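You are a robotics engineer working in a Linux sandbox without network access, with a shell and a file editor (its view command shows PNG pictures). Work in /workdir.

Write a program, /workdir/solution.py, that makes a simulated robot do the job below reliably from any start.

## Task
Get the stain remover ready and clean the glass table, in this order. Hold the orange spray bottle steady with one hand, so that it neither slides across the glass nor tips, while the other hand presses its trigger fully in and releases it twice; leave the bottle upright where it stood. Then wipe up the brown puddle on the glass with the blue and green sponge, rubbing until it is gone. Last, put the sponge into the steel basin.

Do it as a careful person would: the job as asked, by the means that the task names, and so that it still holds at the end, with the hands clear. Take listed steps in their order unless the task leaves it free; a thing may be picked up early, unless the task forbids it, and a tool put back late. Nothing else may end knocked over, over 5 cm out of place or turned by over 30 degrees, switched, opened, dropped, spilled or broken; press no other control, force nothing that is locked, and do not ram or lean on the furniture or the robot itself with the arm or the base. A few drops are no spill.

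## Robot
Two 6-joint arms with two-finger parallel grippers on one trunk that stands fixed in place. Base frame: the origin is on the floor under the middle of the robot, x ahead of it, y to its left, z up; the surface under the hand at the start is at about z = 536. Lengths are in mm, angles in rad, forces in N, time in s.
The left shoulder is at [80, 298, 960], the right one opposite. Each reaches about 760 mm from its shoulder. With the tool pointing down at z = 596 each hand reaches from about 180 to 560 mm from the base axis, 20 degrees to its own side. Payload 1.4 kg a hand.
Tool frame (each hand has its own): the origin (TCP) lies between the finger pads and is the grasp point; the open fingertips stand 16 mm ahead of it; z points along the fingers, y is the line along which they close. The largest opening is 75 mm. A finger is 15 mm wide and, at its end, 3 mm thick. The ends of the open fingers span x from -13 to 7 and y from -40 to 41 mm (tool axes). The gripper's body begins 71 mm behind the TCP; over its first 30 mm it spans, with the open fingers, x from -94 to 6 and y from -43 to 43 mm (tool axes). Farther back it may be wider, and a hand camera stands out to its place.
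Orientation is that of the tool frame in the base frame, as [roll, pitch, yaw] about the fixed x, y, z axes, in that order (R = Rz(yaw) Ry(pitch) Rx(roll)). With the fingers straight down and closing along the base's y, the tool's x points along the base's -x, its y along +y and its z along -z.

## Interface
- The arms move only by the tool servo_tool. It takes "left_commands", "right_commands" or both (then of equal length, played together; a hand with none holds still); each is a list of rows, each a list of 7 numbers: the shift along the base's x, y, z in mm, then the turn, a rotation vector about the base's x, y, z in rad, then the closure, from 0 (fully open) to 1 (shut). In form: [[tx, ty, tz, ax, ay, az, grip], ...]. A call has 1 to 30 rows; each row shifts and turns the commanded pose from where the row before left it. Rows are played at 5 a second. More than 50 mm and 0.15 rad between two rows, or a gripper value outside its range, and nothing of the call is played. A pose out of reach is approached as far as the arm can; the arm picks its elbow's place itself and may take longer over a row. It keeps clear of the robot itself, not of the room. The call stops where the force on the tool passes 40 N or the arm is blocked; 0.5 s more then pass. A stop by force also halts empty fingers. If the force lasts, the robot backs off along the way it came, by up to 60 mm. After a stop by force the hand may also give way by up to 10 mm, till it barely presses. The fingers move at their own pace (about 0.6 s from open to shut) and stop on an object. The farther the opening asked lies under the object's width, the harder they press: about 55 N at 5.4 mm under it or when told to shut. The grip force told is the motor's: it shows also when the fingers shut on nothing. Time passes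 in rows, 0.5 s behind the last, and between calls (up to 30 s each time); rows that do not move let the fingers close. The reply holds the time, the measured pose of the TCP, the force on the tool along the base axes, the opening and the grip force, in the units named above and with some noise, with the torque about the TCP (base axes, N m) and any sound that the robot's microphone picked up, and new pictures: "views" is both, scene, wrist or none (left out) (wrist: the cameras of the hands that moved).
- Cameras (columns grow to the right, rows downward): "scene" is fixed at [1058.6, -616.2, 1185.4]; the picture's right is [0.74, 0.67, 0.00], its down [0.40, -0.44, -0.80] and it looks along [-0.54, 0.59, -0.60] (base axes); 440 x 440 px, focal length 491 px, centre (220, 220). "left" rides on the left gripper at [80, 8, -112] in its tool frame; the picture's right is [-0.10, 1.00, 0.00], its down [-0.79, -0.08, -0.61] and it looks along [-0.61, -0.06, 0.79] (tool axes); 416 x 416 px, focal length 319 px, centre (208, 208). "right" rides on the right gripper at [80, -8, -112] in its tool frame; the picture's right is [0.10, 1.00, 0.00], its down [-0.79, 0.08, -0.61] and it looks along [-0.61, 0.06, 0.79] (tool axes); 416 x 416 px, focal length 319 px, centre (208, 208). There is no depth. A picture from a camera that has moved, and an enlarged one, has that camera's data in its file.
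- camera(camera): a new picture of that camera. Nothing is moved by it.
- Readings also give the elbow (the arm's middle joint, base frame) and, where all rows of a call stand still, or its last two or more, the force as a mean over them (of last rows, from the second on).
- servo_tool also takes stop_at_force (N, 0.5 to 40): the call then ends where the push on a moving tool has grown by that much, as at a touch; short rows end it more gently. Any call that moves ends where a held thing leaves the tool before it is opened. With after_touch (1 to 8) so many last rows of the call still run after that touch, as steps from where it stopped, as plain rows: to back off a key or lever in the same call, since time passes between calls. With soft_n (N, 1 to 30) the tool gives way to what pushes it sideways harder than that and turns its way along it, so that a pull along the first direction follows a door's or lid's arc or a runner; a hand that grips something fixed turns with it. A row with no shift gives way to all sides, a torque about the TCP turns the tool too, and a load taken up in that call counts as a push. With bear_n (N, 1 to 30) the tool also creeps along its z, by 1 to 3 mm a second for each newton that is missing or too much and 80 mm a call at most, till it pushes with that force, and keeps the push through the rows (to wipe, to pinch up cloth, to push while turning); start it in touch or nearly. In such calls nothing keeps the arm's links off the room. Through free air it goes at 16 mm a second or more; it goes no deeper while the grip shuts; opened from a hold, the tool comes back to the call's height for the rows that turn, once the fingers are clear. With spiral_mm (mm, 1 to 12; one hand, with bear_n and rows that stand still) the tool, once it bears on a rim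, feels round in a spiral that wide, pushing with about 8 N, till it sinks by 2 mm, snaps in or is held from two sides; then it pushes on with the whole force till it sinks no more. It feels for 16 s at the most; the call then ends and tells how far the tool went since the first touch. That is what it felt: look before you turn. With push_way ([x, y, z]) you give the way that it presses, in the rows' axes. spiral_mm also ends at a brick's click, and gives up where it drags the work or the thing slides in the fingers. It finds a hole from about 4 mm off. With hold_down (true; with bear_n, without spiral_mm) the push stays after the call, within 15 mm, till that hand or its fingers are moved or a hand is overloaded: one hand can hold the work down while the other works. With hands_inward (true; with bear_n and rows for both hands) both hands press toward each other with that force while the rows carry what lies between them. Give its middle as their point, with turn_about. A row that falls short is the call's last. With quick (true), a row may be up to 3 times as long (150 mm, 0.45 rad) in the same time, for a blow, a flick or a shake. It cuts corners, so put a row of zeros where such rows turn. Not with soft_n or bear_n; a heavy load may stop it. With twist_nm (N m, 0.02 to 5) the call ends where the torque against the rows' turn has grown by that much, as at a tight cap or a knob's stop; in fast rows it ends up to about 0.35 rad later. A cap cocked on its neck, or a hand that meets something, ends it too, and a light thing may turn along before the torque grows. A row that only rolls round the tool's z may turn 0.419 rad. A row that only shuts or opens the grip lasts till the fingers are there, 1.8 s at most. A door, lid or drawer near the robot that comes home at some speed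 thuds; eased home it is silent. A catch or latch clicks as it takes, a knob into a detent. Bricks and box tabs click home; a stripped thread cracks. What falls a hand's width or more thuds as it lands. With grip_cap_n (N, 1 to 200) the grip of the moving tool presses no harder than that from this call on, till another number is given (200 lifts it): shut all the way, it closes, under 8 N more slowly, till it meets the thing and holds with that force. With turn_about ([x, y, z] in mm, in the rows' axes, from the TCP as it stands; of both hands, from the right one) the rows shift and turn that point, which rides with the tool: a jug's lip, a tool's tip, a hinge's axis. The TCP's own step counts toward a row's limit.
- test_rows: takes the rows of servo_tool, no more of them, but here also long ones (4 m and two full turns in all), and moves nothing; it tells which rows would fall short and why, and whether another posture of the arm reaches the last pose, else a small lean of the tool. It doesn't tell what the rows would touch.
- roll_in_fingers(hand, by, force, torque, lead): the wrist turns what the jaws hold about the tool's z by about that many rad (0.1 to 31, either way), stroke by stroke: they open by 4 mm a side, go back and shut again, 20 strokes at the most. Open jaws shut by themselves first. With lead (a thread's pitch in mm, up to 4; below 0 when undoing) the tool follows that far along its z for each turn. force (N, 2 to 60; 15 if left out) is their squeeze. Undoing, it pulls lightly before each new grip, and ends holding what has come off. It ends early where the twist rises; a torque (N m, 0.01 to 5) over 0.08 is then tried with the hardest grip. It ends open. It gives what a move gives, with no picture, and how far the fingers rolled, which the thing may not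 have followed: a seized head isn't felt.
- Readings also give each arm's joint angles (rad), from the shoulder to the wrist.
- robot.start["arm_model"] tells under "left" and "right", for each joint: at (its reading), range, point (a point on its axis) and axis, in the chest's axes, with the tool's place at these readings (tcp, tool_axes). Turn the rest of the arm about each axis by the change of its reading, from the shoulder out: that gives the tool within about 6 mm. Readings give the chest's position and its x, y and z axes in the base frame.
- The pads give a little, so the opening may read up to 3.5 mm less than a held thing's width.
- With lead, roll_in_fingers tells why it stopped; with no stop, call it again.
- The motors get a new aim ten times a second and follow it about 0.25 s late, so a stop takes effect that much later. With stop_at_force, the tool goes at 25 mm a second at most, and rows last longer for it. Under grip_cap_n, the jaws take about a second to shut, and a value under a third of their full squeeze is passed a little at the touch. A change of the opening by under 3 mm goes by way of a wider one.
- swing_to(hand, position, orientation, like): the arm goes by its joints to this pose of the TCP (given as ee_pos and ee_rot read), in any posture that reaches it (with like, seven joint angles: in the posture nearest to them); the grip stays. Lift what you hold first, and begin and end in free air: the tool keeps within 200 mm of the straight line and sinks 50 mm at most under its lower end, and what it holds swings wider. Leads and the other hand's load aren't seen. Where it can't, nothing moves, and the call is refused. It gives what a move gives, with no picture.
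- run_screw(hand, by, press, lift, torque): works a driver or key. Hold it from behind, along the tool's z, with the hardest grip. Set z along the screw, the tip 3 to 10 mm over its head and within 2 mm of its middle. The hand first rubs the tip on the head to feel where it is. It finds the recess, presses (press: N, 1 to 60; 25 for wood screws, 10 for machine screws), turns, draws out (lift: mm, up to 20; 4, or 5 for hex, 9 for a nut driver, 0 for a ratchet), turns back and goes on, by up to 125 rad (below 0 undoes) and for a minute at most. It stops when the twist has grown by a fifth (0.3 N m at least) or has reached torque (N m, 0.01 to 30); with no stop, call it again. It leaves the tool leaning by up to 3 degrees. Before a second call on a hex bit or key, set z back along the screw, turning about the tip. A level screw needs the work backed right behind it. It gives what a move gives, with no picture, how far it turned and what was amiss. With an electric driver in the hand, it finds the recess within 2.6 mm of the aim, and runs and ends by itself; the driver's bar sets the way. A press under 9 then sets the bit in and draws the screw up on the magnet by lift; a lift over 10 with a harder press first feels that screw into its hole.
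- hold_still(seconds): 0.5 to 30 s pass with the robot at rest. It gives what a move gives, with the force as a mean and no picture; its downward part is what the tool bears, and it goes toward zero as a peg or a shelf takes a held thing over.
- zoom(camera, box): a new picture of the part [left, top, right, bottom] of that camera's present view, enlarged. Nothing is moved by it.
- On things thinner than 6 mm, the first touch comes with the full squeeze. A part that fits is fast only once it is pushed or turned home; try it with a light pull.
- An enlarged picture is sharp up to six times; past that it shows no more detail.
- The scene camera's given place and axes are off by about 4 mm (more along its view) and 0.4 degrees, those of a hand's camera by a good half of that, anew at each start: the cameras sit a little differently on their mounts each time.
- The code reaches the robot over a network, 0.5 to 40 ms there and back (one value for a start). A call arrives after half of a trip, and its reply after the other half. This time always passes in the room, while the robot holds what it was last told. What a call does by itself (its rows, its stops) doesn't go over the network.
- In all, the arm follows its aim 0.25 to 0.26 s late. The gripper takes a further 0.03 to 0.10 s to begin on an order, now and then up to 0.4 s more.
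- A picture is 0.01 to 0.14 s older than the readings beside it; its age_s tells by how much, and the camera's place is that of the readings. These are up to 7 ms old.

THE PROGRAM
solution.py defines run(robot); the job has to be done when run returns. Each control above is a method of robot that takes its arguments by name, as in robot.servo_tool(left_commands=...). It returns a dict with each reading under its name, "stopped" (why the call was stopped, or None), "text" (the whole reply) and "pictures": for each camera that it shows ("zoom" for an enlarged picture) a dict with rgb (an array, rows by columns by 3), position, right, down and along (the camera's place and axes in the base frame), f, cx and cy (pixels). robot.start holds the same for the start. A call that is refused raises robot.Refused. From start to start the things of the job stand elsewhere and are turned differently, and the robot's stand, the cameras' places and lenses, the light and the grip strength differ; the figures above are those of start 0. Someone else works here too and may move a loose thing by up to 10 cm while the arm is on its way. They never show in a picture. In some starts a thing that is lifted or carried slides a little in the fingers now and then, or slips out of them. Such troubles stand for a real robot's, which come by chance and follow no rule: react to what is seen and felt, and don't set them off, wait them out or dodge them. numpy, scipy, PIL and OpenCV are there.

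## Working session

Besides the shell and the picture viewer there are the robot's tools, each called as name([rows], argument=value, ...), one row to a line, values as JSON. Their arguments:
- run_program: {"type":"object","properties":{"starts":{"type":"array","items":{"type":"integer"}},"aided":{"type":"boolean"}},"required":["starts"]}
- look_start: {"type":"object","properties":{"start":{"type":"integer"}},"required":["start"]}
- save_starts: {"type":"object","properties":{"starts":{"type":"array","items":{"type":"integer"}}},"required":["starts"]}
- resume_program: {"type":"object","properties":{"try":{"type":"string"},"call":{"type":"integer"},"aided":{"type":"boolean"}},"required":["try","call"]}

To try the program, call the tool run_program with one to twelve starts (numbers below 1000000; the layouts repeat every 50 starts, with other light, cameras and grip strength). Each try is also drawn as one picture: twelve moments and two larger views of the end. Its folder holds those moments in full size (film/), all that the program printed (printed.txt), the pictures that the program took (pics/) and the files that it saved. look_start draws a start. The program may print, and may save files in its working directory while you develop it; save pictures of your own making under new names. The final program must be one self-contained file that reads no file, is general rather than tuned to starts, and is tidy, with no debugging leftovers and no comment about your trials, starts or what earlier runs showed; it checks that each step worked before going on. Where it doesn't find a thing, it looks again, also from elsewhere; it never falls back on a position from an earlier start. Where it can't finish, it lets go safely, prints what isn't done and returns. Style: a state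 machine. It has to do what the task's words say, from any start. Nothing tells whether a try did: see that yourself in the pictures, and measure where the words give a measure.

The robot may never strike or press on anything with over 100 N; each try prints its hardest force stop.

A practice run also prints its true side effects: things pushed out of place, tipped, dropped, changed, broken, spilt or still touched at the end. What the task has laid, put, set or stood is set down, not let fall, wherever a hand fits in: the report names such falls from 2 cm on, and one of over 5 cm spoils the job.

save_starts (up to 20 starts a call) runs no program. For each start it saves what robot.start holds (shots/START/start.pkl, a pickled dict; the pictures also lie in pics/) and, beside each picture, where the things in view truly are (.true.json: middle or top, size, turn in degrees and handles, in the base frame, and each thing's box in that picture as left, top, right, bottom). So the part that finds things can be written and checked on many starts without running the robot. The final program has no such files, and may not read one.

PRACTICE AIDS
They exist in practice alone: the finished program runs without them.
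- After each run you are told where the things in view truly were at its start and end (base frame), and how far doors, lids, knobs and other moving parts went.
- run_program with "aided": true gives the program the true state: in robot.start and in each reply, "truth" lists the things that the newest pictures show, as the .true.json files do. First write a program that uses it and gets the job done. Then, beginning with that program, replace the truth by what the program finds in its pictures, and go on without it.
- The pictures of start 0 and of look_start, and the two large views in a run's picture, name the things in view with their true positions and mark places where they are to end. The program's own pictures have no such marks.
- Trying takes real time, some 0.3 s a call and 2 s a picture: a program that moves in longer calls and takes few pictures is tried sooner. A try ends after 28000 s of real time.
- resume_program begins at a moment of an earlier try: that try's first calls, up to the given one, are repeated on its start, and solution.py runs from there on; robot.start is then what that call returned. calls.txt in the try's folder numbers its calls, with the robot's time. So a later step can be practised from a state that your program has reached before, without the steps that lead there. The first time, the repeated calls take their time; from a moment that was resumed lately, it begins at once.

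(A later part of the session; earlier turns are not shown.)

```bash
cd /workdir; cat src/50_motion.py src/60_grasps.py
```

```text
# --------------------------------------------------------------------------- moving

class Setback(Exception):
    """A step did not work out; it may be tried again."""


@dataclass
class Load:
    """What a hand holds, and the tool's pose in that thing's frame."""

    shape: Shape
    grasp: np.ndarray

    @property
    def balls(self):
        return placed(np.linalg.inv(self.grasp), self.shape.balls)


class Hand:
    """Drives one arm and its camera.

    The joints stick, so each is aimed past its goal by its slack. The tool lies off its reading by `twist` and
    `shift`, as the camera last measured them; all poses given to a hand or told by it have that error taken out.
    """

    FINEST_STEP = np.array([1.2, 1.2, 2.0, 2.5, 3.0, 6.0]) / 1000

    def __init__(self, rig, name):
        self.rig, self.name = rig, name
        self.arm = Arm(rig.robot.start, name)
        self.command, self.closure = self.reported, 0.0
        self.twist, self.shift = np.eye(3), np.zeros(3)
        self.load, self.tried = None, []
        self.camera = Camera(rig.robot.start["pictures"][name])
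        self.mount = np.linalg.inv(self.reported) @ self.camera.place
        self.mount_errors = [(np.zeros(3), 0.01)]

    @property
    def reported(self):
        reading = self.rig.reading
        return pose(Rotation.from_euler("xyz", reading[self.name + "_ee_rot"]).as_matrix(),
                    reading[self.name + "_ee_pos"])

    @property
    def tool(self):
        return self.truly(self.reported)

    @property
    def q(self):
        return self.arm.solve(self.reported)[0]

    @property
    def opening(self):
        return self.rig.reading[self.name + "_opening"]

    @property
    def squeeze(self):
        return self.rig.reading[self.name + "_grip_force"]

    @property
    def cargo(self):
        return None if self.load is None else self.load.balls

    def holds(self):
        """Whether the fingers press on the load. They may ease off it for a moment, so a no is read again."""
        for _ in range(4):
            if self.squeeze > 2 and self.opening > held_width(self.load.shape) - 6:
                return True
            self.rig.call("hold_still", seconds=0.5)
        return False

    def balls(self, q=None):
        """Balls over the arm as it truly lies when it reads these joint angles, or its present ones."""
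        tool = self.tool if q is None else self.truly(self.arm.tool(q))
        return self.arm.balls(self.arm.solve(tool)[0], self.opening, self.cargo)

    def truly(self, read):
        return pose(self.twist @ read[:3, :3], read[:3, 3] + self.shift)

    def as_read(self, tool):
        return pose(self.twist.T @ tool[:3, :3], tool[:3, 3] - self.shift)

    def room(self, tool):
        return self.arm.solve(self.as_read(tool))[1]

    def rows(self, aims, closures):
        """The robot's arguments for going on from the commanded pose through these poses."""
        rows = [[*(aim - begin)[:3, 3], *turn_between(begin, aim), closure]
                for begin, aim, closure in zip([self.command, *aims], aims, closures)]
        return {self.name + "_commands": np.round(rows, 6).tolist()}

    def play(self, aims, closures, retries=25, **options):
        """Commands these tool poses, as the robot reads them, one a row.

        The robot also stops for a held thing that has only eased off a pad for a moment; the move then goes on.
        Where it stops or falls short, it takes up its commanded pose anew from where the arm is.
        """
        steps = []
        for begin, aim, closure in zip([self.command, *aims], aims, closures):
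            count = int(max(distance(begin, aim) / 48, angle(begin, aim) / 0.145)) + 1
            steps += [(between(begin, aim, k / count), closure) for k in range(1, count + 1)]
        for first in range(0, len(steps), 30):
            part = steps[first:first + 30]
            reply = self.rig.call("servo_tool", **self.rows(*zip(*part)), **options)
            stop, (aim, self.closure) = reply["stopped"], part[-1]
            self.command = self.reported if stop or "out of reach" in reply["text"] else aim
            eased = re.search(r"row (\d+).*left the tool", stop or "")
            if eased and retries and (self.load is None or self.holds()):
                self.play(*zip(*steps[first + int(eased[1]) - 1:]), retries - 1, **options)
                return
            if stop or distance(self.command, aim) > 20:
                raise Setback(f"the {self.name} arm {stop or 'fell short'}")

    def follow(self, path, closures=None, touching=False, lead=1.0, **options):
        """Takes the arm through these joint angles, one set a row, each aimed `lead` times its slack ahead.

        In free air, where the joints come to rest tells what the robot truly holds as its commanded pose.
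        """
        goal, way, aims = self.q, np.zeros(6), []
        for q in path:
            moves = np.abs(q - goal) > self.FINEST_STEP
            goal, way, slack = np.where(moves, q, goal), np.where(moves, np.sign(q - goal), way), self.arm.slack(q)
            aims.append(np.clip(goal + lead * way * slack, self.arm.low, self.arm.high))
        self.play([self.arm.tool(aim) for aim in aims], closures or [self.closure] * len(aims), **options)
        if not touching:
            held = self.q + np.where(way != 0, way * slack, np.clip(aims[-1] - self.q, -slack, slack))
            self.command = between(self.command, self.arm.tool(held), 0.3)

    def joints_for(self, tool):
        q = self.arm.nearest(self.as_read(tool))
        if q is None:
            raise Setback(f"the {self.name} arm does not reach there")
        return q

    def glide(self, goal, step=10.0, tolerance=None, touching=False):
        """Moves in a straight line and, with a tolerance (mm), corrects till it is there."""
        begin = self.tool
        count = int(max(distance(begin, goal) / step, angle(begin, goal) / 0.1)) + 1
        path = [self.joints_for(between(begin, goal, k / count)) for k in range(1, count + 1)]
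        self.follow(path, touching=touching)
        aim = self.arm.tool(path[-1])
        for attempt in range(6 if tolerance else 0):
            if max(distance(self.reported, aim), 60 * angle(self.reported, aim)) < tolerance + 0.35 * attempt:
                break
            self.follow(path[-1:], lead=0.9)

    def withdraw(self, offset):
        """Moves straight by the offset, or by as much of it as the arm reaches."""
        for share in (1.0, 0.7, 0.4):
            if self.arm.nearest(shifted(self.reported, share * offset)) is not None:
                self.glide(shifted(self.tool, share * offset))
                return

    def can_follow(self, path):
        """Whether the robot, which keeps clear of itself, takes the arm along these joint angles."""
        aims = [self.arm.tool(q) for q in path[::-(len(path) // 30 + 1)][::-1]]
        return "short" not in self.rig.call("test_rows", **self.rows(aims, [self.closure] * len(aims)))["text"]

    def can_enter(self, tool):
        """Whether the arm can come onto this tool pose along its fingers."""
        path = [self.arm.nearest(self.as_read(backed(tool, back))) for back in (40, 20, 0)]
        return all(q is not None for q in path) and self.can_follow(path)

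    def route(self, goal, obstacles):
        """Joint angles in small steps that lead to the goal past the obstacles, or None."""
        try:
            end = self.joints_for(goal)
        except Setback:
            return None
        paths = plan_routes(self.arm, self.q, end, lambda q: clearances(self.balls(q), obstacles))
        return next(filter(self.can_follow, itertools.islice(paths, 6)), None)

    def travel_to_first(self, goals, obstacles):
        """Moves to the first of these goals that has a route clear of the obstacles and the other arm, and gives it."""
        obstacles = np.vstack([obstacles, self.rig.other(self).balls()])
        for goal in goals[:15]:
            path = self.route(goal, obstacles)
            if path:
                self.follow(path[1:-3:2] + path[-3:])
                return goal
        raise Setback(f"the {self.name} arm has no free route")

    def travel(self, goal, obstacles):
        self.travel_to_first([goal], obstacles)

    def rest(self):
        """Aims each joint where it is, so that its friction holds it either way."""
        self.play([self.reported], [self.closure])

    def set_jaws(self, opening, force=None):
        options, rows = ({}, 3) if force is None else ({"grip_cap_n": force}, 7)
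        self.play([self.command] * rows, [closure_for(opening)] * rows, **options)

    def check_mount(self, picture):
        """Notes how far the open fingers show from where the camera's stated place puts them."""
        view, tool = View(picture), self.reported
        view.seen[int(view.project(apply(tool, (7, 0, -22)))[1]):] = 0
        spread = np.array([3, 3, 3, 0.001, 0.001, 0.001])
        place, found = fit_shape(fingers_shape(self.opening), view, tool, spread, (10, 6, 4, 3))
        self.mount_errors.append((apply(np.linalg.inv(tool), place[:3, 3]), found ** 4))

    def eye_at(self, tool):
        errors, weights = zip(*self.mount_errors)
        return tool @ shifted(self.mount, -np.average(errors, 0, weights))

    def look(self):
        picture = self.rig.picture("camera", camera=self.name)
        if self.opening > OPEN - 3 and len(self.mount_errors) < 6:
            self.check_mount(picture)
        gripper = picture["rgb"][-70:-5, 60:-60]
        view = View(picture, colour_cast(gripper))
        view.place = self.eye_at(self.tool)
        view.hide(self.tool, hand_solids(self.opening), 0.02)
        view.hide_balls(self.rig.other(self).balls())
        if self.load:
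            view.hide(self.tool @ np.linalg.inv(self.load.grasp), self.load.shape.solids, 0.04)
        return view

    def facing(self, tool, point, share):
        """The tool pose turned by this share of what brings the point into the free middle of the hand's picture."""
        eye = self.eye_at(tool)
        return swung(tool, eye[:3, 3], eye[:3, :3] @ (0, -0.18, 1), point - eye[:3, 3], share)

    def recognise(self, shape, guess, view=None, roughly=True):
        """The place at which the hand sees a thing, of which it has a rough or a close guess."""
        view = view or self.look()
        if roughly:
            place, score = max((fit_shape(shape, view, start, np.array([12, 12, 12, 0.06, 0.06, 0.08]))
                                for start in (guess, slide_onto(shape, view, guess, 70))), key=last)
        else:
            place, score = fit_shape(shape, view, guess, np.array([3, 3, 3, 0.02, 0.02, 0.02]), (12, 8, 5, 4, 3, 3))
        if score < (0.55 if roughly else 0.45):
            raise Setback(f"the {self.name} hand does not see the {shape.tint} thing where it was")
        return place

    def settle(self, shape, seen, grasp, leeway):
        """Corrects the hand till it is within the leeway (mm along its axes) of its grasp on the thing it sees."""
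        for share in (0.5, 0.65, 0.8, 1.0, 1.3):
            miss = apply(np.linalg.inv(seen @ grasp), self.tool[:3, 3])
            if (np.abs(miss) < share * np.array(leeway)).all():
                return seen
            self.glide(seen @ grasp, 8, tolerance=1.0)
            seen = self.recognise(shape, seen, roughly=False)
        raise Setback(f"the {self.name} hand stays {np.linalg.norm(miss):.0f} mm off its grasp")

    def correct(self, seen, place):
        """Takes the hand to lie so that a thing which shows at `seen` is at `place`."""
        tool = place @ np.linalg.inv(seen) @ self.tool
        self.twist, self.shift = tool[:3, :3] @ self.reported[:3, :3].T, tool[:3, 3] - self.reported[:3, 3]

    def level_on(self, seen):
        """Corrects the hand's lean and height by a thing that stands on the table, and gives the thing's place."""
        place = levelled(seen, self.tool[:3, 3])
        self.correct(seen, place)
        return place


def closure_for(opening):
    return float(np.clip(1 - opening / OPEN, 0, 1))


class Rig:
    """The robot with its newest readings."""

    def __init__(self, robot):
        self.robot = robot
        self.reading = dict(robot.start)
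        self.camera = View(robot.start["pictures"]["scene"])
        self.cast = colour_cast(self.camera.sample(self.camera.colour, self.camera.project(WORK_AREA)))
        self.left, self.right = Hand(self, "left"), Hand(self, "right")
        self.hands = (self.left, self.right)

    def other(self, hand):
        return self.right if hand is self.left else self.left

    def call(self, control, **arguments):
        try:
            reply = getattr(self.robot, control)(**arguments)
        except self.robot.Refused as refusal:
            raise Setback(f"{control} was refused: {refusal}") from refusal
        self.reading.update(reply)
        return reply

    def picture(self, control, **arguments):
        return next(iter(self.call(control, **arguments)["pictures"].values()))

    def look(self, around=None, radius=0.0):
        """The scene camera's view, or its part within the radius of a point, without what the arms hide."""
        if around is None:
            picture = self.picture("camera", camera="scene")
        else:
            half = np.clip(radius * self.camera.focal / self.camera.depth(around), 30, self.camera.size.min() / 2)
            middle = np.clip(self.camera.project(around), half, self.camera.size - half)
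            picture = self.picture("zoom", camera="scene", box=[*(middle - half).tolist(), *(middle + half).tolist()])
        view = View(picture, self.cast, fixed=True)
        for hand in self.hands:
            view.hide_balls(hand.balls() + [0, 0, 0, 6])
        return view


# --------------------------------------------------------------------------- grasps on the bottle

HEAD_WIDTH = 24.0
TRIGGER_PIVOT, TRIGGER_TURN = np.array([34.5, 0, 203]), np.radians(20)
TRIGGER_FACE = np.array([(12.1 - drop / 6.5, y, -28.5 - drop) for drop in (0, 6.5, 13, 19.5) for y in (-6, 0, 6)])
HOLD_STANDOFF, PINCH_STANDOFF = 50.0, 45.0
HOLD_LEEWAY, PINCH_LEEWAY = (4.0, 2.0, 4.0), (2.6, 2.6, 2.6)
LEAST_MARGIN, AMPLE_MARGIN = 2.0, 7.5


@dataclass
class Grasp:
    """A tool pose in a thing's own frame, and how good it is (higher is better)."""

    tool: np.ndarray
    merit: float


@dataclass
class Pinch(Grasp):
    """A grasp round trigger and neck: its way toward the trigger, and its widths before and after the press."""

    across: np.ndarray
    released: float
    pressed: float


def head_holds():
    """Holds across the spray head, from above, from behind or from the front."""
    for degrees, flip, ahead in itertools.product(range(-90, 91, 10), (1, -1), (-22, -14, -6, 5, 17, 28, 37)):
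        if flip * degrees <= 10:
            pitch = np.radians(degrees)
            z = np.sin(pitch) * X - np.cos(pitch) * UP
            x = flip * (np.cos(pitch) * X + np.sin(pitch) * UP)
            spot = np.array([ahead, 0, 209 + ahead / 8]) - 5 * z
            yield Grasp(pose(tool_axes(z, x), spot), -abs(flip * degrees + 15) / 50 - abs(ahead + degrees / 10) / 15)


def pad_margin(points):
    """How far these points (tool frame) lie inside the part of a finger's face that grips well."""
    x, z = points[..., 0], points[..., 2]
    return np.minimum(np.minimum(16 - z, 7 - x), (x + 5 + 0.7 * (16 - z)) / 1.3)


@functools.cache
def finger_face():
    """Points (tool frame) on the face and along the outer edges of the finger on the +y side, when it is shut."""
    def inner(z):
        return np.interp(z, (-40, -20, 16), (3, 2, 0))

    def outer(z):
        return np.interp(z, (-40, -20, 16), (17, 8, 3))

    face = [(x, inner(z), z) for z in range(16, -57, -6) for x in (*range(7, z - 21, -8), z - 21)]
    return np.array(face + [(x, outer(z), z) for z in range(16, -39, -6) for x in (7, z - 21)])


@functools.cache
def bottle_walls():
    """The planes that bound shoulder, nozzle, head and tail, which a pinch must not touch."""
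    body, nozzle, head, tail = (BOTTLE.solids[k] for k in (0, 4, -2, -1))
    return [np.unique(ConvexHull(solid).equations.round(2), axis=0)
            for solid in (body[body[:, 2] > 100], nozzle, head, tail)]


def pinch_axes(camera, slope, swing, roll):
    """The axes of a hand that comes from the bottle's left, and the way from its rear finger to its front one."""
    turned = Rotation.from_euler("yxz", [-roll, slope, -swing], degrees=True).as_matrix()
    return turned @ tool_axes(-Y, camera * UP), turned @ X


@functools.cache
def seat_pinch(camera, slope, swing, roll):
    """Where fingers that lie so cover trigger and neck and have the most room to the rest; None if there is little."""
    axes, across = pinch_axes(camera, slope, swing, roll)
    spots = np.array([height * UP - depth * axes[:, 2] for height in range(141, 169, 2) for depth in range(-10, 13, 2)])
    back = -across * (1, 1, 0) / np.hypot(*across[:2])
    neck = np.array([back * (16.4 if z > 161 else 13.5) + z * UP for z in range(142, 180, 4)])

    def touch(points, way, middle=slice(None)):
        margins = pad_margin((points - spots[:, None]) @ axes)
        covered = margins >= np.minimum(-3, margins.max(1, keepdims=True))
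        return margins[:, middle].max(1), np.where(covered, (points - spots[:, None]) @ way, -np.inf).max(1)

    def room(middle, opening):
        points = middle + np.vstack([finger_face() * (1, s, 1) + s * opening / 2 * Y for s in (-1, 1)]) @ axes.T
        return min((points @ wall[:, :3].T + wall[:, 3]).max(1).min() for wall in bottle_walls())

    ridge = TRIGGER_FACE[:, 1] == 0
    on_neck, rears = touch(neck, -across)
    on_trigger, fronts = touch(TRIGGER_PIVOT + TRIGGER_FACE, across, ridge)
    on_pressed, presseds = touch(TRIGGER_PIVOT + TRIGGER_FACE @ turn(TRIGGER_TURN * Y).T, across, ridge)
    covers = np.minimum(np.min([on_neck - 1, on_trigger, 0.8 * on_pressed], 0), AMPLE_MARGIN)
    best, pinch = LEAST_MARGIN, None
    for margin, spot, rear, front, pressed in zip(covers, spots, rears, fronts, presseds):
        for reach, opening in ((pressed, pressed + rear), (front, front + rear), (front, OPEN)):
            if margin > best:
                margin = min(margin, room(spot + (reach - rear) / 2 * across, opening))
        if margin > best:
            merit = -45 / margin - abs(roll) / 12 - (swing / 15) ** 2 - abs(slope) / 30
            best, pinch = margin, Pinch(pose(axes, spot + (front - rear) / 2 * across), merit,
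                                        across, front + rear, pressed + rear)
    return pinch


def trigger_pinches(hand, bottle):
    """Pinches from either side that the hand may reach, with one finger before the trigger and one behind the neck."""
    swings, rolls = range(-21, 36, 7), range(-20, 21, 10)
    camera_above = itertools.product([1], range(-16, 57, 8), swings, rolls)
    camera_below = itertools.product([-1], range(-16, 21, 4), swings, rolls)
    for lie, mirror in itertools.product([*camera_above, *camera_below], (np.eye(3), np.diag([1, -1, 1]))):
        axes = mirror @ pinch_axes(*lie)[0] @ mirror
        pinch = hand.room(bottle @ pose(axes, (14, 0, 157))) > -0.05 and seat_pinch(*lie)
        if pinch:
            yield replace(pinch, tool=pose(axes, mirror @ pinch.tool[:3, 3]), across=mirror @ pinch.across)


@dataclass
class Option:
    """A grasp that a hand can take: its score, and the balls over the arm as it truly lies and as it reads."""

    grasp: Grasp
    score: float
    balls: np.ndarray
    read: np.ndarray


def reachable(hand, grasps, place, standoff, opening, obstacles, least_room=0.04, least_gap=12):
    """The options among these grasps on a thing at this place, best first."""
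    options = []
    for grasp in grasps:
        tool = place @ grasp.tool
        room = hand.room(tool)
        if room > least_room and (outer_room := hand.room(backed(tool, standoff))) > -0.15:
            q = hand.arm.solve(tool)[0]
            balls = hand.arm.balls(q, opening)
            swept = np.vstack([balls[4:], balls[4:] - [*standoff * tool[:3, 2], 0]])
            gap = min(clearances(swept, obstacles).min(), gaps(balls[:4], obstacles).min())
            if gap > least_gap:
                crossing = max(0.0, q[0] - 0.8)
                repeats = sum(distance(tool, old) < 30 and angle(tool, old) < 0.25 for old in hand.tried)
                ease = 14 * min(room, 0.3) + 6 * min(outer_room, 0.05) - 30 / min(gap, 35)
                options.append(Option(grasp, grasp.merit + ease - 8 * crossing - 4 * repeats, balls,
                                      placed(hand.as_read(tool) @ np.linalg.inv(tool), balls)))
    return sorted(options, key=lambda option: -option.score)


def viewpoints(hand, thing, tool):
    """Tool poses before this one from which the hand's camera sees the whole thing, and best at a slant."""
    centre = raised(thing.place, thing.shape.size[2] / 2)[:3, 3]
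    asides = itertools.product((-1, 0, 1), (-1, 0, 1), (0, 1))
    for back, share, aside in itertools.product((170, 130, 100, 75, 50), (1, 0.7, 0.35, 0), asides):
        spot = hand.facing(shifted(backed(tool, back), 45 * np.array(aside)), centre, share)
        sight = centre - hand.eye_at(spot)[:3, 3]
        steep = np.hypot(*sight[:2]) < 0.35 * abs(sight[2])
        yield Grasp(spot, 4 * share - abs(back - 130) / 25 - 2.5 * np.linalg.norm(aside) - 4 * steep)


def pinches_beside(presser, bottle, obstacles):
    return reachable(presser, trigger_pinches(presser, bottle), bottle, PINCH_STANDOFF, OPEN, obstacles, 0.015, 5)


def teamed(hold, pinches):
    """The pinches that keep clear of the holding arm, each with the pair's score.

    The robot keeps its arms apart by their readings, so they need room as they read, too.
    """
    spaced = ((pinch, gaps(hold.balls, pinch.balls).min(), gaps(hold.read, pinch.read).min()) for pinch in pinches)
    return [(pinch.grasp, hold.score + pinch.score - 45 / min(gap, 22) - max(0, 4 - read_gap) / 3)
            for pinch, gap, read_gap in spaced if gap > 4]


def plan_pumping(holder, presser, bottle, obstacles):
    """The ways in which these hands can share the work: (hold, pinch, score)."""
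    holds = reachable(holder, head_holds(), bottle, HOLD_STANDOFF, HEAD_WIDTH, obstacles, 0.015)
    pinches = pinches_beside(presser, bottle, obstacles) if holds else []
    return [(hold, pinch, score) for hold in holds for pinch, score in teamed(hold, pinches)]
```

```bash
cd /workdir; cat src/62_sponge.py src/65_scout.py
```

```text
# --------------------------------------------------------------------------- plans for the sponge

SPONGE_STANDOFF, LIFT, OVER_RIM = 45.0, 45.0, BASIN_HEIGHT + 35.0
SPONGE_LEEWAY = (7.0, 4.0, 3.5)


@dataclass
class Squeeze(Grasp):
    """A grasp on the sponge, and its load once that has settled between the pads; one kind gives one load."""

    load: Load
    kind: tuple


def sponge_grasps(shape, leans=(0, -8, 8, -15, 15)):
    """Grasps from above across the sponge's width. For more reach they tilt, lean or lie off its middle."""
    tips = np.array(list(itertools.product((-5, 7), (-40, 40), [16])))
    for flip, tilt, back, lean in itertools.product((1, -1), range(-40, 21, 10), (-15, 0, 20), leans):
        upright = turn(np.radians(flip * tilt) * Y) @ tool_axes(-UP, -flip * X)
        axes = turn(np.radians(lean) * X) @ upright
        x, y, _ = axes @ (4, 0, -5) - flip * back * X
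        z = shape.size[2] - 27 - (tips @ axes.T)[:, 2].min()
        yield Squeeze(pose(axes, (x, y, z)), -abs(tilt) / 12 - abs(lean) / 2 - abs(back) / 12,
                      Load(shape, pose(upright, (x, 0, z))), (tilt, back))


def held_width(shape):
    """The opening at which the fingers hold the soft sponge without crushing it."""
    return 0.585 * shape.size[1]


def zigzag(low, high):
    """Strokes to and fro along y, lane by lane, that take the sponge over this rectangle."""
    inset = min(15.0, (high[0] - low[0]) / 2)
    lanes = np.linspace(low[0] + inset, high[0] - inset, int((high[0] - low[0] - 2 * inset) / 30) + 2)
    stroke = np.linspace(low[1] - 15, high[1] + 15, int((high[1] - low[1] + 30) / 12) + 2)
    return np.array([(x, y, 0) for x in lanes for y in (*stroke, *stroke[::-1])])


def kept_clear(shifts, balls, obstacles, margin):
    """The shifts of these balls, each drawn toward the freest spot near them till it keeps the margin; or None."""
    contacts = (obstacles[None] - balls[:, None] * (1, 1, 1, -1)).reshape(-1, 4)
    contacts = contacts[np.linalg.norm(contacts[:, :3], axis=1) - contacts[:, 3] < 180]

    def room(points):
        return (cdist(points, contacts[:, :3]) - contacts[:, 3]).min(1, initial=np.inf)

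    spots = np.vstack([shifts, shifts.mean(0) + ring(0, 60, 60)])
    anchor = spots[room(spots).argmax()]
    steps = anchor + np.linspace(0, 1, 51)[:, None, None] * (shifts - anchor)
    free = np.logical_and.accumulate([room(step) > margin for step in steps]).sum(0)
    return steps[free - 1, np.arange(len(shifts))] if free.all() else None


def rubbing(shape, track, points):
    """How well the sponge rubs each point along this track in its own axes, from 0 to 1; its edge counts little."""
    inside = (shape.size / 2 - np.abs(points[:, None] - track[1:]))[..., :2].min(2)
    return np.minimum(ramp(inside, 6, 20) @ np.linalg.norm(np.diff(track, axis=0), axis=1) / 50, 1)


def plan_wipe(hand, load, points, obstacles, margin):
    """Tool poses that rub the sponge over these points, which of the points they cover, and a score; or None."""
    plans = []
    for yaw in np.radians(range(0, 360, 15)):
        frame = standing(*points.mean(0)[:2], yaw)
        tool = frame @ load.grasp
        if hand.room(tool) < 0.1:
            continue
        q, local = hand.arm.solve(tool)[0], apply(np.linalg.inv(frame), points)
        balls = hand.arm.balls(q, held_width(load.shape), load.balls - [0, 0, 0, 14])
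        shifts = kept_clear(zigzag(local.min(0), local.max(0)) @ frame[:3, :3].T, balls, obstacles, margin)
        if shifts is None:
            continue
        tools = [shifted(tool, shift) for shift in shifts]
        if all(hand.room(raised(tool, height)) > 0.03 for tool in tools[::3] for height in (-15, LIFT)):
            rubbed = rubbing(load.shape, shifts @ frame[:3, :3], local)
            plans.append((tools, rubbed > 0.5, 300 * rubbed.mean() - abs(q[5])))
    return max(plans, key=last, default=None)


def plan_stowing(hand, load, basin, obstacles):
    """The tool pose that lays the load into the basin, and a score; or None.

    For more reach the load may touch down on one end, or else be let go just over the floor.
    """
    inward = hand.arm.inward(basin.place)
    facing = np.arctan2(inward[1], inward[0]) - heading(load.grasp)
    ways = []
    for yaw, tip in itertools.product((0, -0.2, 0.2), np.radians(range(-35, 21, 5))):
        axes = turn(tip * np.cross(inward, UP)) @ turn((facing + yaw) * UP)
        lowest = (np.vstack(load.shape.solids) @ axes.T)[:, 2].min()
        for offset, height in itertools.product(range(-12, 61, 12), (0, 10, 20)):
            place = pose(axes, offset * inward + (BASIN_FLOOR - lowest + height) * UP)
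            if gaps(placed(place, load.shape.balls), BASIN.balls).min() > 0:
                fall = apply(place, load.shape.middle)[2] - load.shape.middle[2] - BASIN_FLOOR
                merit = -abs(offset) / 25 - fall / 8 - max(0, fall - 12) / 2 - height / 3
                ways.append(Grasp(place @ load.grasp, merit))
    options = [(basin.place @ way.grasp.tool, way.score + 0.2 * min(gaps(way.balls, basin.balls).min(), 30))
               for way in reachable(hand, ways, basin.place, 0, OPEN, obstacles)]
    return max((option for option in options if hand.room(raised(option[0], OVER_RIM)) > 0.03),
               key=last, default=None)


def plan_pick(hands, sponge, obstacles, plan_use):
    """The hand and grasp that best serve a use, which `plan_use(hand, load)` plans and scores; or None."""
    options = []
    for hand in hands:
        kinds = {}
        for option in reachable(hand, sponge_grasps(sponge.shape), sponge.place, SPONGE_STANDOFF, OPEN, obstacles):
            kinds.setdefault(option.grasp.kind, option)
        for option in kinds.values():
            use = plan_use(hand, option.grasp.load)
            if use:
                options.append((hand, option.grasp, option.score + last(use)))
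    return max(options, key=last, default=None)


def plan_handover(giver, taker, takings, ground, keep_off, obstacles):
    """Places of the sponge, best first, at which the giver can set it down and the taker has one of its takings.

    They lie within the hull of the `ground` points and, if that can be done, away from the `keep_off` points.
    """
    walls = ConvexHull(ground[:, :2]).equations
    spots = level_grid(TABLE_Z, 25.0).reshape(-1, 3)
    spots = spots[(spots[:, :2] @ walls[:, :2].T + walls[:, 2]).max(1) < 0]
    spots = spots[np.max([np.linalg.norm((spots - hand.arm.root)[:, :2], axis=1) for hand in (giver, taker)], 0) < 600]
    options = []
    for spot, yaw in itertools.product(spots, np.radians(range(0, 360, 20))):
        place = standing(*spot[:2], yaw)
        giving = reachable(giver, [Grasp(giver.load.grasp, 0)], place, LIFT, OPEN, obstacles)
        if giving and gaps(placed(place, giver.load.shape.balls), obstacles).min() > 30:
            taking = reachable(taker, takings, place, SPONGE_STANDOFF, OPEN, obstacles)
            if taking:
                apart = np.linalg.norm(keep_off - spot, axis=1).min()
                options.append((place, giving[0].score + taking[0].score + min(apart, 70) / 8))
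    return [place for place, _ in sorted(options, key=last, reverse=True)]


# --------------------------------------------------------------------------- keeping track of the things

class Scout:
    """Finds the things with the scene camera or, where that fails, with a hand's, and keeps their places."""

    UNKNOWN = np.array([[450.0, 0.0, TABLE_Z + 235 - 5000, 5000.0]])
    LOOKOUTS = 5

    def __init__(self, rig):
        self.rig = rig
        self.bottle = self.basin = self.sponge = None
        self.parking = {hand: self.parking_for(hand.arm) for hand in rig.hands}

    def parking_for(self, arm):
        """The tool pose above the things at which the arm hides the least from the scene camera."""
        points = np.vstack([WORK_AREA, WORK_AREA[np.abs(WORK_AREA[:, 1]) < 220] + 180 * UP])

        def merit(tool):
            q, room = arm.solve(tool)
            balls = arm.balls(q)
            is_free = room > 0.1 and clearances(balls, self.UNKNOWN).min() > 20
            return is_free, round(unblocked(self.rig.camera.origin, points, balls).mean(), 2)

        spots = itertools.product((330, 380), (330, 430, 230), (900, 1000))
        return max((pointing_down((x, y * arm.side, z)) for x, y, z in spots), key=merit)

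    def things(self, but=None):
        return [thing for thing in (self.bottle, self.basin, self.sponge) if thing and thing is not but]

    def obstacles(self, but=None):
        """Balls over the things; till bottle and basin are found, one that covers all that may stand there."""
        return np.vstack([thing.balls for thing in self.things(but)]) if self.bottle and self.basin else self.UNKNOWN

    def park(self, hand):
        if distance(hand.reported, self.parking[hand]) > 30:
            hand.travel(hand.truly(self.parking[hand]), self.obstacles())

    def without(self, things, view):
        for thing in filter(None, things):
            view.hide(thing.place, thing.shape.solids, 6 / max(view.depth(thing.middle), 100))
        return view

    def lookouts(self, points):
        """Hands and tool poses above the things, with scores for how many of the points their cameras show."""
        points = points[::len(points) // 80 + 1]
        screens = [thing.balls for thing in self.things()]
        for hand, x, y, yaw, tilt in itertools.product(self.rig.hands, range(240, 561, 80), range(-400, 401, 80),
                                                       (-0.7, 0, 0.7), (-0.3, 0, 0.3)):
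            azimuth = np.arctan2(y - hand.arm.root[1], x - hand.arm.root[0])
            tool = pointing_down((x, y, TABLE_Z + 300), azimuth + yaw) @ pose(turn(tilt * Y))
            if hand.room(tool) > 0.1 and not any(distance(tool, old) < 100 for old in hand.tried[-2:]):
                balls = np.vstack([hand.arm.balls(hand.arm.solve(tool)[0]), self.rig.other(hand).balls()])
                hand.camera.place = hand.eye_at(tool)
                score = hand.camera.would_show(points, np.vstack([balls, *screens])).mean()
                if self.bottle:
                    score *= 1 + hand.camera.would_show(self.bottle.balls[:, :3], balls).mean() ** 4
                yield hand, tool, score - 0.03 * (abs(yaw) + abs(tilt))

    def look_over(self, points):
        """A hand's view of these points. Where the bottle shows in it, that tells how the camera truly lies."""
        lookouts = sorted(self.lookouts(points), key=last, reverse=True)
        hand = lookouts[0][0]
        tools = [tool for owner, tool, _ in lookouts if owner is hand]
        hand.tried.append(hand.travel_to_first(tools, self.obstacles()))
        view = hand.look()
        if self.bottle:
            with contextlib.suppress(Setback):
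                hand.correct(hand.recognise(BOTTLE, self.bottle.place, view), self.bottle.place)
                view.place = hand.eye_at(hand.tool)
        self.park(hand)
        return view

    def search(self, name, sight, screens):
        """What `sight` finds in the scene view, or else in hand views of the parts that were not seen yet."""
        unseen = WORK_AREA
        for attempt in range(1 + self.LOOKOUTS):
            view = self.without(screens, self.look_over(unseen) if attempt else self.rig.look())
            thing = sight(view)
            if thing:
                return thing
            unseen = unseen[~view.shows(unseen)]
            unseen = unseen if len(unseen) > 2 else WORK_AREA
        raise Setback(f"the {name} is not to be seen")

    def sight(self, shapes, view, screens):
        """The thing of one of these shapes that the view shows, or None."""
        for spot in likely_spots(shapes[0], view):
            close = view
            if view.fixed:
                close = self.without(screens, self.rig.look(spot + shapes[0].middle, 70 + shapes[0].size.max() / 2))
            thing, score = max((fit_on_table(shape, close, spot) for shape in shapes), key=last)
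            if score > 0.68:
                return thing
        return None

    def sight_bottle(self, view):
        return self.sight([BOTTLE], view, [])

    def sight_sponge(self, view):
        return self.sight(SPONGES, view, [self.bottle])

    def sight_basin(self, view):
        basin, score = find_rim(view)
        if view.fixed:
            basin, score = find_rim(self.without([self.bottle], self.rig.look(basin.middle, 190)))
        return basin if score > 0.42 else None

    def sight_again(self, thing):
        screens = [] if thing is self.bottle else [self.bottle]
        return self.sight([thing.shape], self.without(screens, self.rig.look()), screens)

    def find_bottle(self):
        self.bottle = self.search("bottle", self.sight_bottle, [])

    def find_basin(self):
        self.basin = self.search("basin", self.sight_basin, [self.bottle])

    def find_sponge(self):
        self.sponge = self.search("sponge", self.sight_sponge, [self.bottle])

    def glance(self):
        """Follows bottle and basin, as far as the scene camera sees them, in case someone has moved them."""
        view = self.rig.look()
        self.bottle = self.sight_bottle(view) or self.bottle
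        self.basin = self.sight_basin(self.without([self.bottle], view)) or self.basin

    def find_puddle(self):
        """The table's cells around the puddle, and its points."""
        stains = Stains()
        stains.add(self.without(self.things(), self.rig.look()))
        patch, whole = stains.puddle()
        if patch is not None:
            closer = Stains()
            closer.add(self.without(self.things(), self.rig.look(Stains.GRID[patch].mean(0), 170)))
            stains = closer if closer.puddle()[1] else stains
        for _ in range(self.LOOKOUTS):
            patch, whole = stains.puddle()
            if whole:
                break
            near = np.linalg.norm(Stains.GRID - self.bottle.place[:3, 3], axis=2) < 330
            wanted = ~stains.seen & (near if patch is None else stains.widened(patch, 90))
            stains.add(self.without(self.things(), self.look_over(Stains.GRID[wanted if wanted.any() else near])))
        patch, whole = stains.puddle()
        if patch is None:
            raise Setback("the puddle is not to be seen")
        region = stains.widened(patch, 14)
        return region, stains.remains(region)

    def find_remains(self, region):
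        """The points of the region that are still brown."""
        stains = Stains()
        stains.add(self.without(self.things(), self.rig.look(Stains.GRID[region].mean(0), 170)))
        covered = np.any([cdist(Stains.GRID[region], thing.balls[:, :3]).min(1) < 45 for thing in self.things()], 0)
        for _ in range(2):
            unseen = ~stains.seen[region] & ~covered
            if unseen.mean() > 0.01:
                stains.add(self.without(self.things(), self.look_over(Stains.GRID[region][unseen])))
        return stains.remains(region)

    def sponge_is_in_basin(self):
        return (shows_sponge_in(self.basin, self.rig.look(self.basin.middle, 190)) or
                shows_sponge_in(self.basin, self.look_over(apply(self.basin.place, ring(30, 50, 50)))))
```

```bash
cd /workdir; cat src/70_job.py
```

```text
# --------------------------------------------------------------------------- the job

class State(enum.Enum):
    SURVEY = "finding the things"
    AIM = "bringing both hands to the bottle"
    HOLD = "taking hold of the bottle"
    PINCH = "reaching for the trigger"
    PUMP = "working the trigger"
    RELEASE = "letting go of the bottle"
    FIND_PUDDLE = "finding the puddle"
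    PICK = "picking up the sponge"
    WIPE = "wiping"
    HAND_OVER = "setting the sponge down for the other hand"
    INSPECT = "looking for remains"
    STOW = "putting the sponge into the basin"
    VERIFY = "checking the result"
    DONE = "done"


class Job:
    """Each state checks its own work and names the next. After a setback the hands let go and survey anew."""

    PRESSES, MOST_WIPES, MOST_VISITS, MOST_SETBACKS = 2, 5, 20, 5

    def __init__(self, robot):
        self.rig = Rig(robot)
        self.scout = Scout(self.rig)
        self.retreats, self.attempts = {}, {}
        self.holder = self.presser = self.hold = self.pinch = self.bottle_seen = None
        self.carrier = self.picked_at = self.region = self.stains = None
        self.presses = self.wipes = 0
        self.bottle_stayed, self.rubbed, self.stowed = True, False, False

    def run(self):
        steps = {State.SURVEY: self.survey, State.AIM: self.aim, State.HOLD: self.take_hold,
                 State.PINCH: self.reach_trigger, State.PUMP: self.pump, State.RELEASE: self.release,
                 State.FIND_PUDDLE: self.find_puddle, State.PICK: self.pick, State.WIPE: self.wipe,
                 State.HAND_OVER: self.hand_over, State.INSPECT: self.inspect, State.STOW: self.stow,
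                 State.VERIFY: self.verify}
        state, visits, setbacks = State.SURVEY, collections.Counter(), collections.Counter()
        while state is not State.DONE and visits[state] < self.MOST_VISITS and setbacks[state] < self.MOST_SETBACKS:
            visits[state] += 1
            try:
                state = steps[state]()
            except Setback as setback:
                print(f"Setback while {state.value}: {setback}")
                setbacks[state] += 1
                self.recover()
                state = State.SURVEY
        self.let_go()
        self.report()

    def recover(self):
        """Notes the grasps that were tried, so that others come first next time, and takes the hands away."""
        for hand in [*self.attempts]:
            hand.tried.append(self.attempts.pop(hand))
        with contextlib.suppress(Setback):
            self.scout.glance()
        self.let_go()

    def report(self):
        aims = {"the trigger is not pressed twice": self.presses == self.PRESSES,
                "the bottle has not stayed in its place": self.bottle_stayed,
                "the puddle is not gone": self.stains is not None and not len(self.stains),
                "the sponge is not in the basin": self.stowed}
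        missed = [text for text, met in aims.items() if not met]
        print("Not done: " + "; ".join(missed) + "." if missed else "The job is done.")

    # ---- moves that several states share

    def come_near(self, hand, thing, grasp, spared=()):
        """Brings the hand to where it sees the whole thing, clear of the spared balls, and corrects it by that.

        Tells whether the thing has kept its place; if the scene camera shows it elsewhere, that place is noted.
        """
        tool, obstacles = thing.place @ grasp.tool, self.scout.obstacles()
        self.attempts[hand] = tool
        crowd = np.vstack([obstacles, self.rig.other(hand).balls(), *spared])
        ways = reachable(hand, viewpoints(hand, thing, tool), pose(), 0, OPEN, crowd, least_room=0.03, least_gap=4)
        hand.travel_to_first([way.grasp.tool for way in ways], obstacles)
        sighted = self.scout.sight_again(thing)
        if sighted and thing.offset(sighted.place) > 15:
            thing.place = sighted.place
            return False
        seen = hand.recognise(thing.shape, thing.place)
        if not sighted:
            self.check_place(hand, thing, seen, 35)
        hand.correct(seen, thing.place)
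        return True

    def come_before(self, hand, tool):
        self.attempts[hand] = tool
        hand.travel(backed(tool, 55), self.scout.obstacles())

    def home_in(self, hand, thing, grasp, standoffs, leeway):
        """Steers the open hand onto the grasp by its camera, and gives the place at which it sees the thing."""
        tool = thing.place @ grasp.tool
        self.come_before(hand, tool)
        self.retreats[hand] = -55 * tool[:3, 2]
        seen = hand.recognise(thing.shape, thing.place)
        self.check_place(hand, thing, seen, 18)
        for standoff in (*standoffs, 0):
            hand.glide(backed(seen @ grasp.tool, standoff), 8, tolerance=1.0 + 0.02 * standoff)
            seen = hand.recognise(thing.shape, seen, roughly=False)
        return hand.settle(thing.shape, seen, grasp.tool, leeway)

    def set_down(self, hand, tool):
        """Lowers the sponge till it bears at this tool pose, opens the hand and lifts that clear."""
        shape, grasp = hand.load.shape, hand.load.grasp
        hand.glide(raised(tool, 10))
        hand.glide(raised(tool, -4), 4, touching=True)
        self.scout.sponge = Thing(shape, tool @ np.linalg.inv(grasp))
        self.back_off(hand)
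        self.scout.park(hand)

    def back_off(self, hand):
        """Opens the hand and draws it back from what it is at."""
        hand.load = None
        if hand in self.retreats:
            retreat = self.retreats.pop(hand)
            hand.rest()
            hand.set_jaws(OPEN)
            hand.withdraw(retreat)

    def let_go(self):
        """Sets down what is held and takes the hands away, the one that came last first; parks the upper first."""
        for hand in [*reversed(self.retreats)]:
            with contextlib.suppress(Setback):
                if hand.load and hand.holds():
                    hand.withdraw(20 * UP)
                    hand.travel(raised(self.picked_at, LIFT), self.scout.obstacles())
                    self.set_down(hand, self.picked_at)
            with contextlib.suppress(Setback):
                if hand.load and hand.holds():
                    hand.glide(raised(hand.tool, self.picked_at[2, 3] - hand.tool[2, 3]), 4, touching=True)
            with contextlib.suppress(Setback):
                self.back_off(hand)
        for hand in 2 * sorted(self.rig.hands, key=lambda hand: -apply(hand.tool, Arm.WRIST)[2]):
            with contextlib.suppress(Setback):
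                self.scout.park(hand)

    def check_place(self, hand, thing, seen, leeway):
        """Checks that the hand sees the thing near its place; with each attempt the arm itself may be farther off."""
        if thing.offset(levelled(seen, hand.tool[:3, 3])) > leeway + 4 * len(hand.tried):
            raise Setback("the thing has been moved")

    def check_grip(self, hand):
        if not hand.holds():
            raise Setback(f"the sponge is not in the {hand.name} hand")

    # ---- states

    def survey(self):
        for hand in self.rig.hands:
            self.scout.park(hand)
        self.scout.find_bottle()
        self.scout.find_basin()
        self.scout.find_sponge()
        if self.presses < self.PRESSES:
            return State.AIM
        return State.FIND_PUDDLE if self.region is None else State.INSPECT if self.rubbed else State.PICK

    def aim(self):
        """Shares out the work and brings both hands near, the pressing one first, since the other may bar its way."""
        self.let_go()
        bottle, obstacles = self.scout.bottle, self.scout.obstacles(but=self.scout.bottle)
        plans = [(holder, presser, *plan) for holder, presser in itertools.permutations(self.rig.hands)
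                 for plan in plan_pumping(holder, presser, bottle.place, obstacles)]
        if not plans:
            raise Setback("the hands do not both reach the bottle")
        self.holder, self.presser, self.hold, self.pinch, _ = max(plans, key=last)
        way_in = (bottle.place @ self.hold.grasp.tool)[:3, 2]
        approach = [self.hold.balls - [*back * way_in, 0] for back in (0, 35, 70)]
        for hand, grasp, spared in ((self.presser, self.pinch, approach), (self.holder, self.hold.grasp, [])):
            if not self.come_near(hand, bottle, grasp, spared):
                return State.AIM
        return State.HOLD

    def take_hold(self):
        """Refines the plan, now that the cameras have told how the arms truly lie, and grips the spray head."""
        hand, bottle, waiting = self.holder, self.scout.bottle, self.presser.balls()
        plans = plan_pumping(hand, self.presser, bottle.place, self.scout.obstacles(but=bottle))
        plans = [(hold, pinch, score - 3 * angle(hold.grasp.tool, self.hold.grasp.tool) -
                  3 * angle(pinch.tool, self.pinch.tool))
                 for hold, pinch, score in plans if gaps(hold.balls, waiting).min() > 10]
        self.hold, self.pinch, _ = max(plans, key=last, default=(self.hold, self.pinch, 0))
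        hand.correct(self.home_in(hand, bottle, self.hold.grasp, (40,), HOLD_LEEWAY), bottle.place)
        hand.rest()
        hand.set_jaws(0, force=50)
        self.check_hold()
        return State.PINCH

    def check_hold(self):
        if abs(self.holder.opening - HEAD_WIDTH) > 4 or self.holder.squeeze < 10:
            raise Setback("the bottle is not held by its head")

    def choose_pinch(self):
        """The best pinch for the arms as they truly lie, which the pressing hand's camera tells anew."""
        hand, bottle = self.presser, self.scout.bottle
        hand.correct(hand.recognise(BOTTLE, bottle.place), bottle.place)
        hold = replace(self.hold, balls=self.holder.balls(), read=self.holder.arm.balls(self.holder.q, HEAD_WIDTH))
        options = teamed(hold, pinches_beside(hand, bottle.place, self.scout.obstacles(but=bottle)))
        options.sort(key=lambda option: 3 * angle(option[0].tool, self.pinch.tool) - last(option))
        return next((pinch for pinch, _ in options[:20] if hand.can_enter(bottle.place @ pinch.tool)), self.pinch)

    def reach_trigger(self):
        """Puts the fingers round trigger and neck. The wrist's play differs by posture, so it chooses twice."""
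        hand, bottle = self.presser, self.scout.bottle
        self.pinch = self.choose_pinch()
        self.come_before(hand, bottle.place @ self.pinch.tool)
        self.pinch = self.choose_pinch()
        self.bottle_seen = self.home_in(hand, bottle, self.pinch, (40, 22), PINCH_LEEWAY)
        return State.PUMP

    def work_trigger(self, widths, spans):
        """Takes the fingers through these widths, and the hand along as the spans over neck and trigger ask.

        The hand is aimed a little high, since the slanting trigger pushes it down.
        """
        hand, pinch = self.presser, self.pinch
        tools = [shifted(pinch.tool, (span - pinch.released) / 2 * pinch.across + 1.5 * UP) for span in spans]
        hand.follow([hand.joints_for(self.bottle_seen @ tool) for tool in tools],
                    [closure_for(width) for width in widths], touching=True, lead=0.9, grip_cap_n=45)

    def squeeze_trigger(self):
        """Shuts the fingers in steps of over 3 mm, since the jaws reach a nearer width by way of a wider one."""
        pinch = self.pinch
        self.presser.set_jaws(pinch.released + 6)
        widths = np.append(np.arange(pinch.released + 1, 34, -5), 30)
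        self.work_trigger(widths, np.clip(widths + 1.5, pinch.pressed - 1, pinch.released))

    def ease_trigger(self):
        """Opens the fingers with the hand ahead of them, or the trigger's spring would push the bottle along.

        They pause at the released width, at which the rear finger still keeps the neck in its place.
        """
        pinch = self.pinch
        travel = (pinch.released - pinch.pressed) * np.array([1, 2, 3, 3, 3, 3, 3]) / 3
        spans = np.minimum(pinch.pressed + travel + 4.5, pinch.released + 2)
        self.work_trigger([30, 30, *self.presser.opening + travel, OPEN],
                          [pinch.pressed + 1, pinch.pressed + 1, *spans, spans[-1]])

    def pump(self):
        hand, pinch = self.presser, self.pinch
        self.check_hold()
        self.squeeze_trigger()
        if hand.opening < 33:
            hand.rest()
            hand.withdraw(self.retreats.pop(hand))
            hand.set_jaws(OPEN)
            raise Setback("the fingers have slipped past the trigger")
        fully_in = hand.squeeze > 25 and hand.opening < pinch.pressed + 1.5
        self.presses += fully_in
        self.ease_trigger()
        if not fully_in:
            raise Setback("the trigger did not go fully in")
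        if hand.opening < pinch.released + 4:
            raise Setback("the trigger is not released")
        if self.presses == self.PRESSES:
            return State.RELEASE
        seen = hand.recognise(BOTTLE, self.bottle_seen, roughly=False)
        self.bottle_seen = hand.settle(BOTTLE, seen, pinch.tool, PINCH_LEEWAY)
        return State.PUMP

    def release(self):
        self.back_off(self.presser)
        self.back_off(self.holder)
        stood = self.scout.bottle.place
        seen = self.holder.recognise(BOTTLE, stood)
        self.bottle_stayed = distance(seen, stood) < 15 and angle(seen, stood) < 0.2
        self.let_go()
        return State.FIND_PUDDLE if self.bottle_stayed else State.SURVEY

    def find_puddle(self):
        self.region, self.stains = self.scout.find_puddle()
        return State.PICK

    def plan_wipe(self, hand, load, points):
        margin = max(24 - 4 * self.wipes, 10)
        return plan_wipe(hand, load, points, self.scout.obstacles(but=self.scout.sponge), margin)

    def plan_stowing(self, hand, load):
        return plan_stowing(hand, load, self.scout.basin, self.scout.obstacles(but=self.scout.sponge))

    def pick(self):
        sponge, obstacles = self.scout.sponge, self.scout.obstacles(but=self.scout.sponge)
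        if len(self.stains) and self.wipes < self.MOST_WIPES:
            then, use = State.WIPE, functools.partial(self.plan_wipe, points=self.stains[::4])
        else:
            then, use = State.STOW, self.plan_stowing
        plan = plan_pick(self.rig.hands, sponge, obstacles, use)
        if not plan:
            self.wipes += then is State.WIPE
            then, plan = State.HAND_OVER, plan_pick(self.rig.hands, sponge, obstacles, lambda hand, load: [0])
        if not plan:
            if not len(self.stains) and self.scout.sponge_is_in_basin():
                return State.VERIFY
            raise Setback("no hand reaches the sponge")
        hand, grasp, _ = plan
        self.scout.park(self.rig.other(hand))
        if not self.come_near(hand, sponge, grasp) or hand.room(sponge.place @ grasp.tool) < 0.03:
            return State.PICK
        seen = self.home_in(hand, sponge, grasp, (35,), SPONGE_LEEWAY)
        hand.rest()
        hand.level_on(seen)
        self.carrier, self.picked_at, self.retreats[hand] = hand, hand.tool, 70 * UP
        hand.set_jaws(held_width(sponge.shape), force=18)
        hand.load, self.scout.sponge = grasp.load, None
        hand.withdraw(LIFT * UP)
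        self.check_grip(hand)
        return then

    def wipe(self):
        hand, points = self.carrier, self.stains
        self.scout.glance()
        depth = min(7 + 3 * self.wipes, 14)
        for _ in range(3):
            plan = self.plan_wipe(hand, hand.load, points) if len(points) else None
            if not plan or not plan[1].any():
                break
            tools, covered, _ = plan
            hand.travel(raised(tools[0], LIFT), self.scout.obstacles())
            hand.glide(raised(tools[0], 8))
            hand.glide(raised(tools[0], -depth), 4, touching=True)
            hand.follow([hand.joints_for(raised(tool, -depth)) for tool in tools], touching=True)
            hand.glide(raised(tools[-1], LIFT))
            self.check_grip(hand)
            points = points[~covered]
        self.wipes, self.rubbed = self.wipes + 1, True
        return State.HAND_OVER

    def hand_over(self):
        giver, scout = self.carrier, self.scout
        taker, obstacles = self.rig.other(giver), scout.obstacles()
        takings = list(sponge_grasps(giver.load.shape, leans=[0]))
        takings = [replace(grasp, merit=grasp.merit + last(plan)) for grasp in takings
                   if (plan := self.plan_stowing(taker, grasp.load))] or takings
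        wet = Stains.GRID[self.region]
        ground = np.vstack([wet, apply(scout.basin.place, ring(0, 60, 60)), scout.bottle.place[:3, 3],
                            self.picked_at[:3, 3]])
        places = plan_handover(giver, taker, takings, ground, wet, obstacles)
        above = giver.travel_to_first([raised(place @ giver.load.grasp, LIFT) for place in places], obstacles)
        self.check_grip(giver)
        self.set_down(giver, raised(above, -LIFT))
        scout.find_sponge()
        return State.INSPECT

    def inspect(self):
        self.stains, self.rubbed = self.scout.find_remains(self.region), False
        return State.PICK

    def stow(self):
        hand, scout = self.carrier, self.scout
        basin = scout.basin
        plan = self.plan_stowing(hand, hand.load)
        if not plan:
            raise Setback(f"the {hand.name} hand does not reach into the basin")
        hand.travel(raised(plan[0], OVER_RIM), scout.obstacles())
        self.check_grip(hand)
        scout.glance()
        if distance(scout.basin.place, basin.place) > 15:
            return State.STOW
        self.retreats[hand] = OVER_RIM * UP
        self.set_down(hand, plan[0])
        return State.VERIFY

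    def verify(self):
        self.scout.glance()
        self.stowed = self.scout.sponge_is_in_basin()
        if not self.stowed:
            raise Setback("the sponge does not show in the basin")
        return State.DONE


def run(robot):
    Job(robot).run()
```

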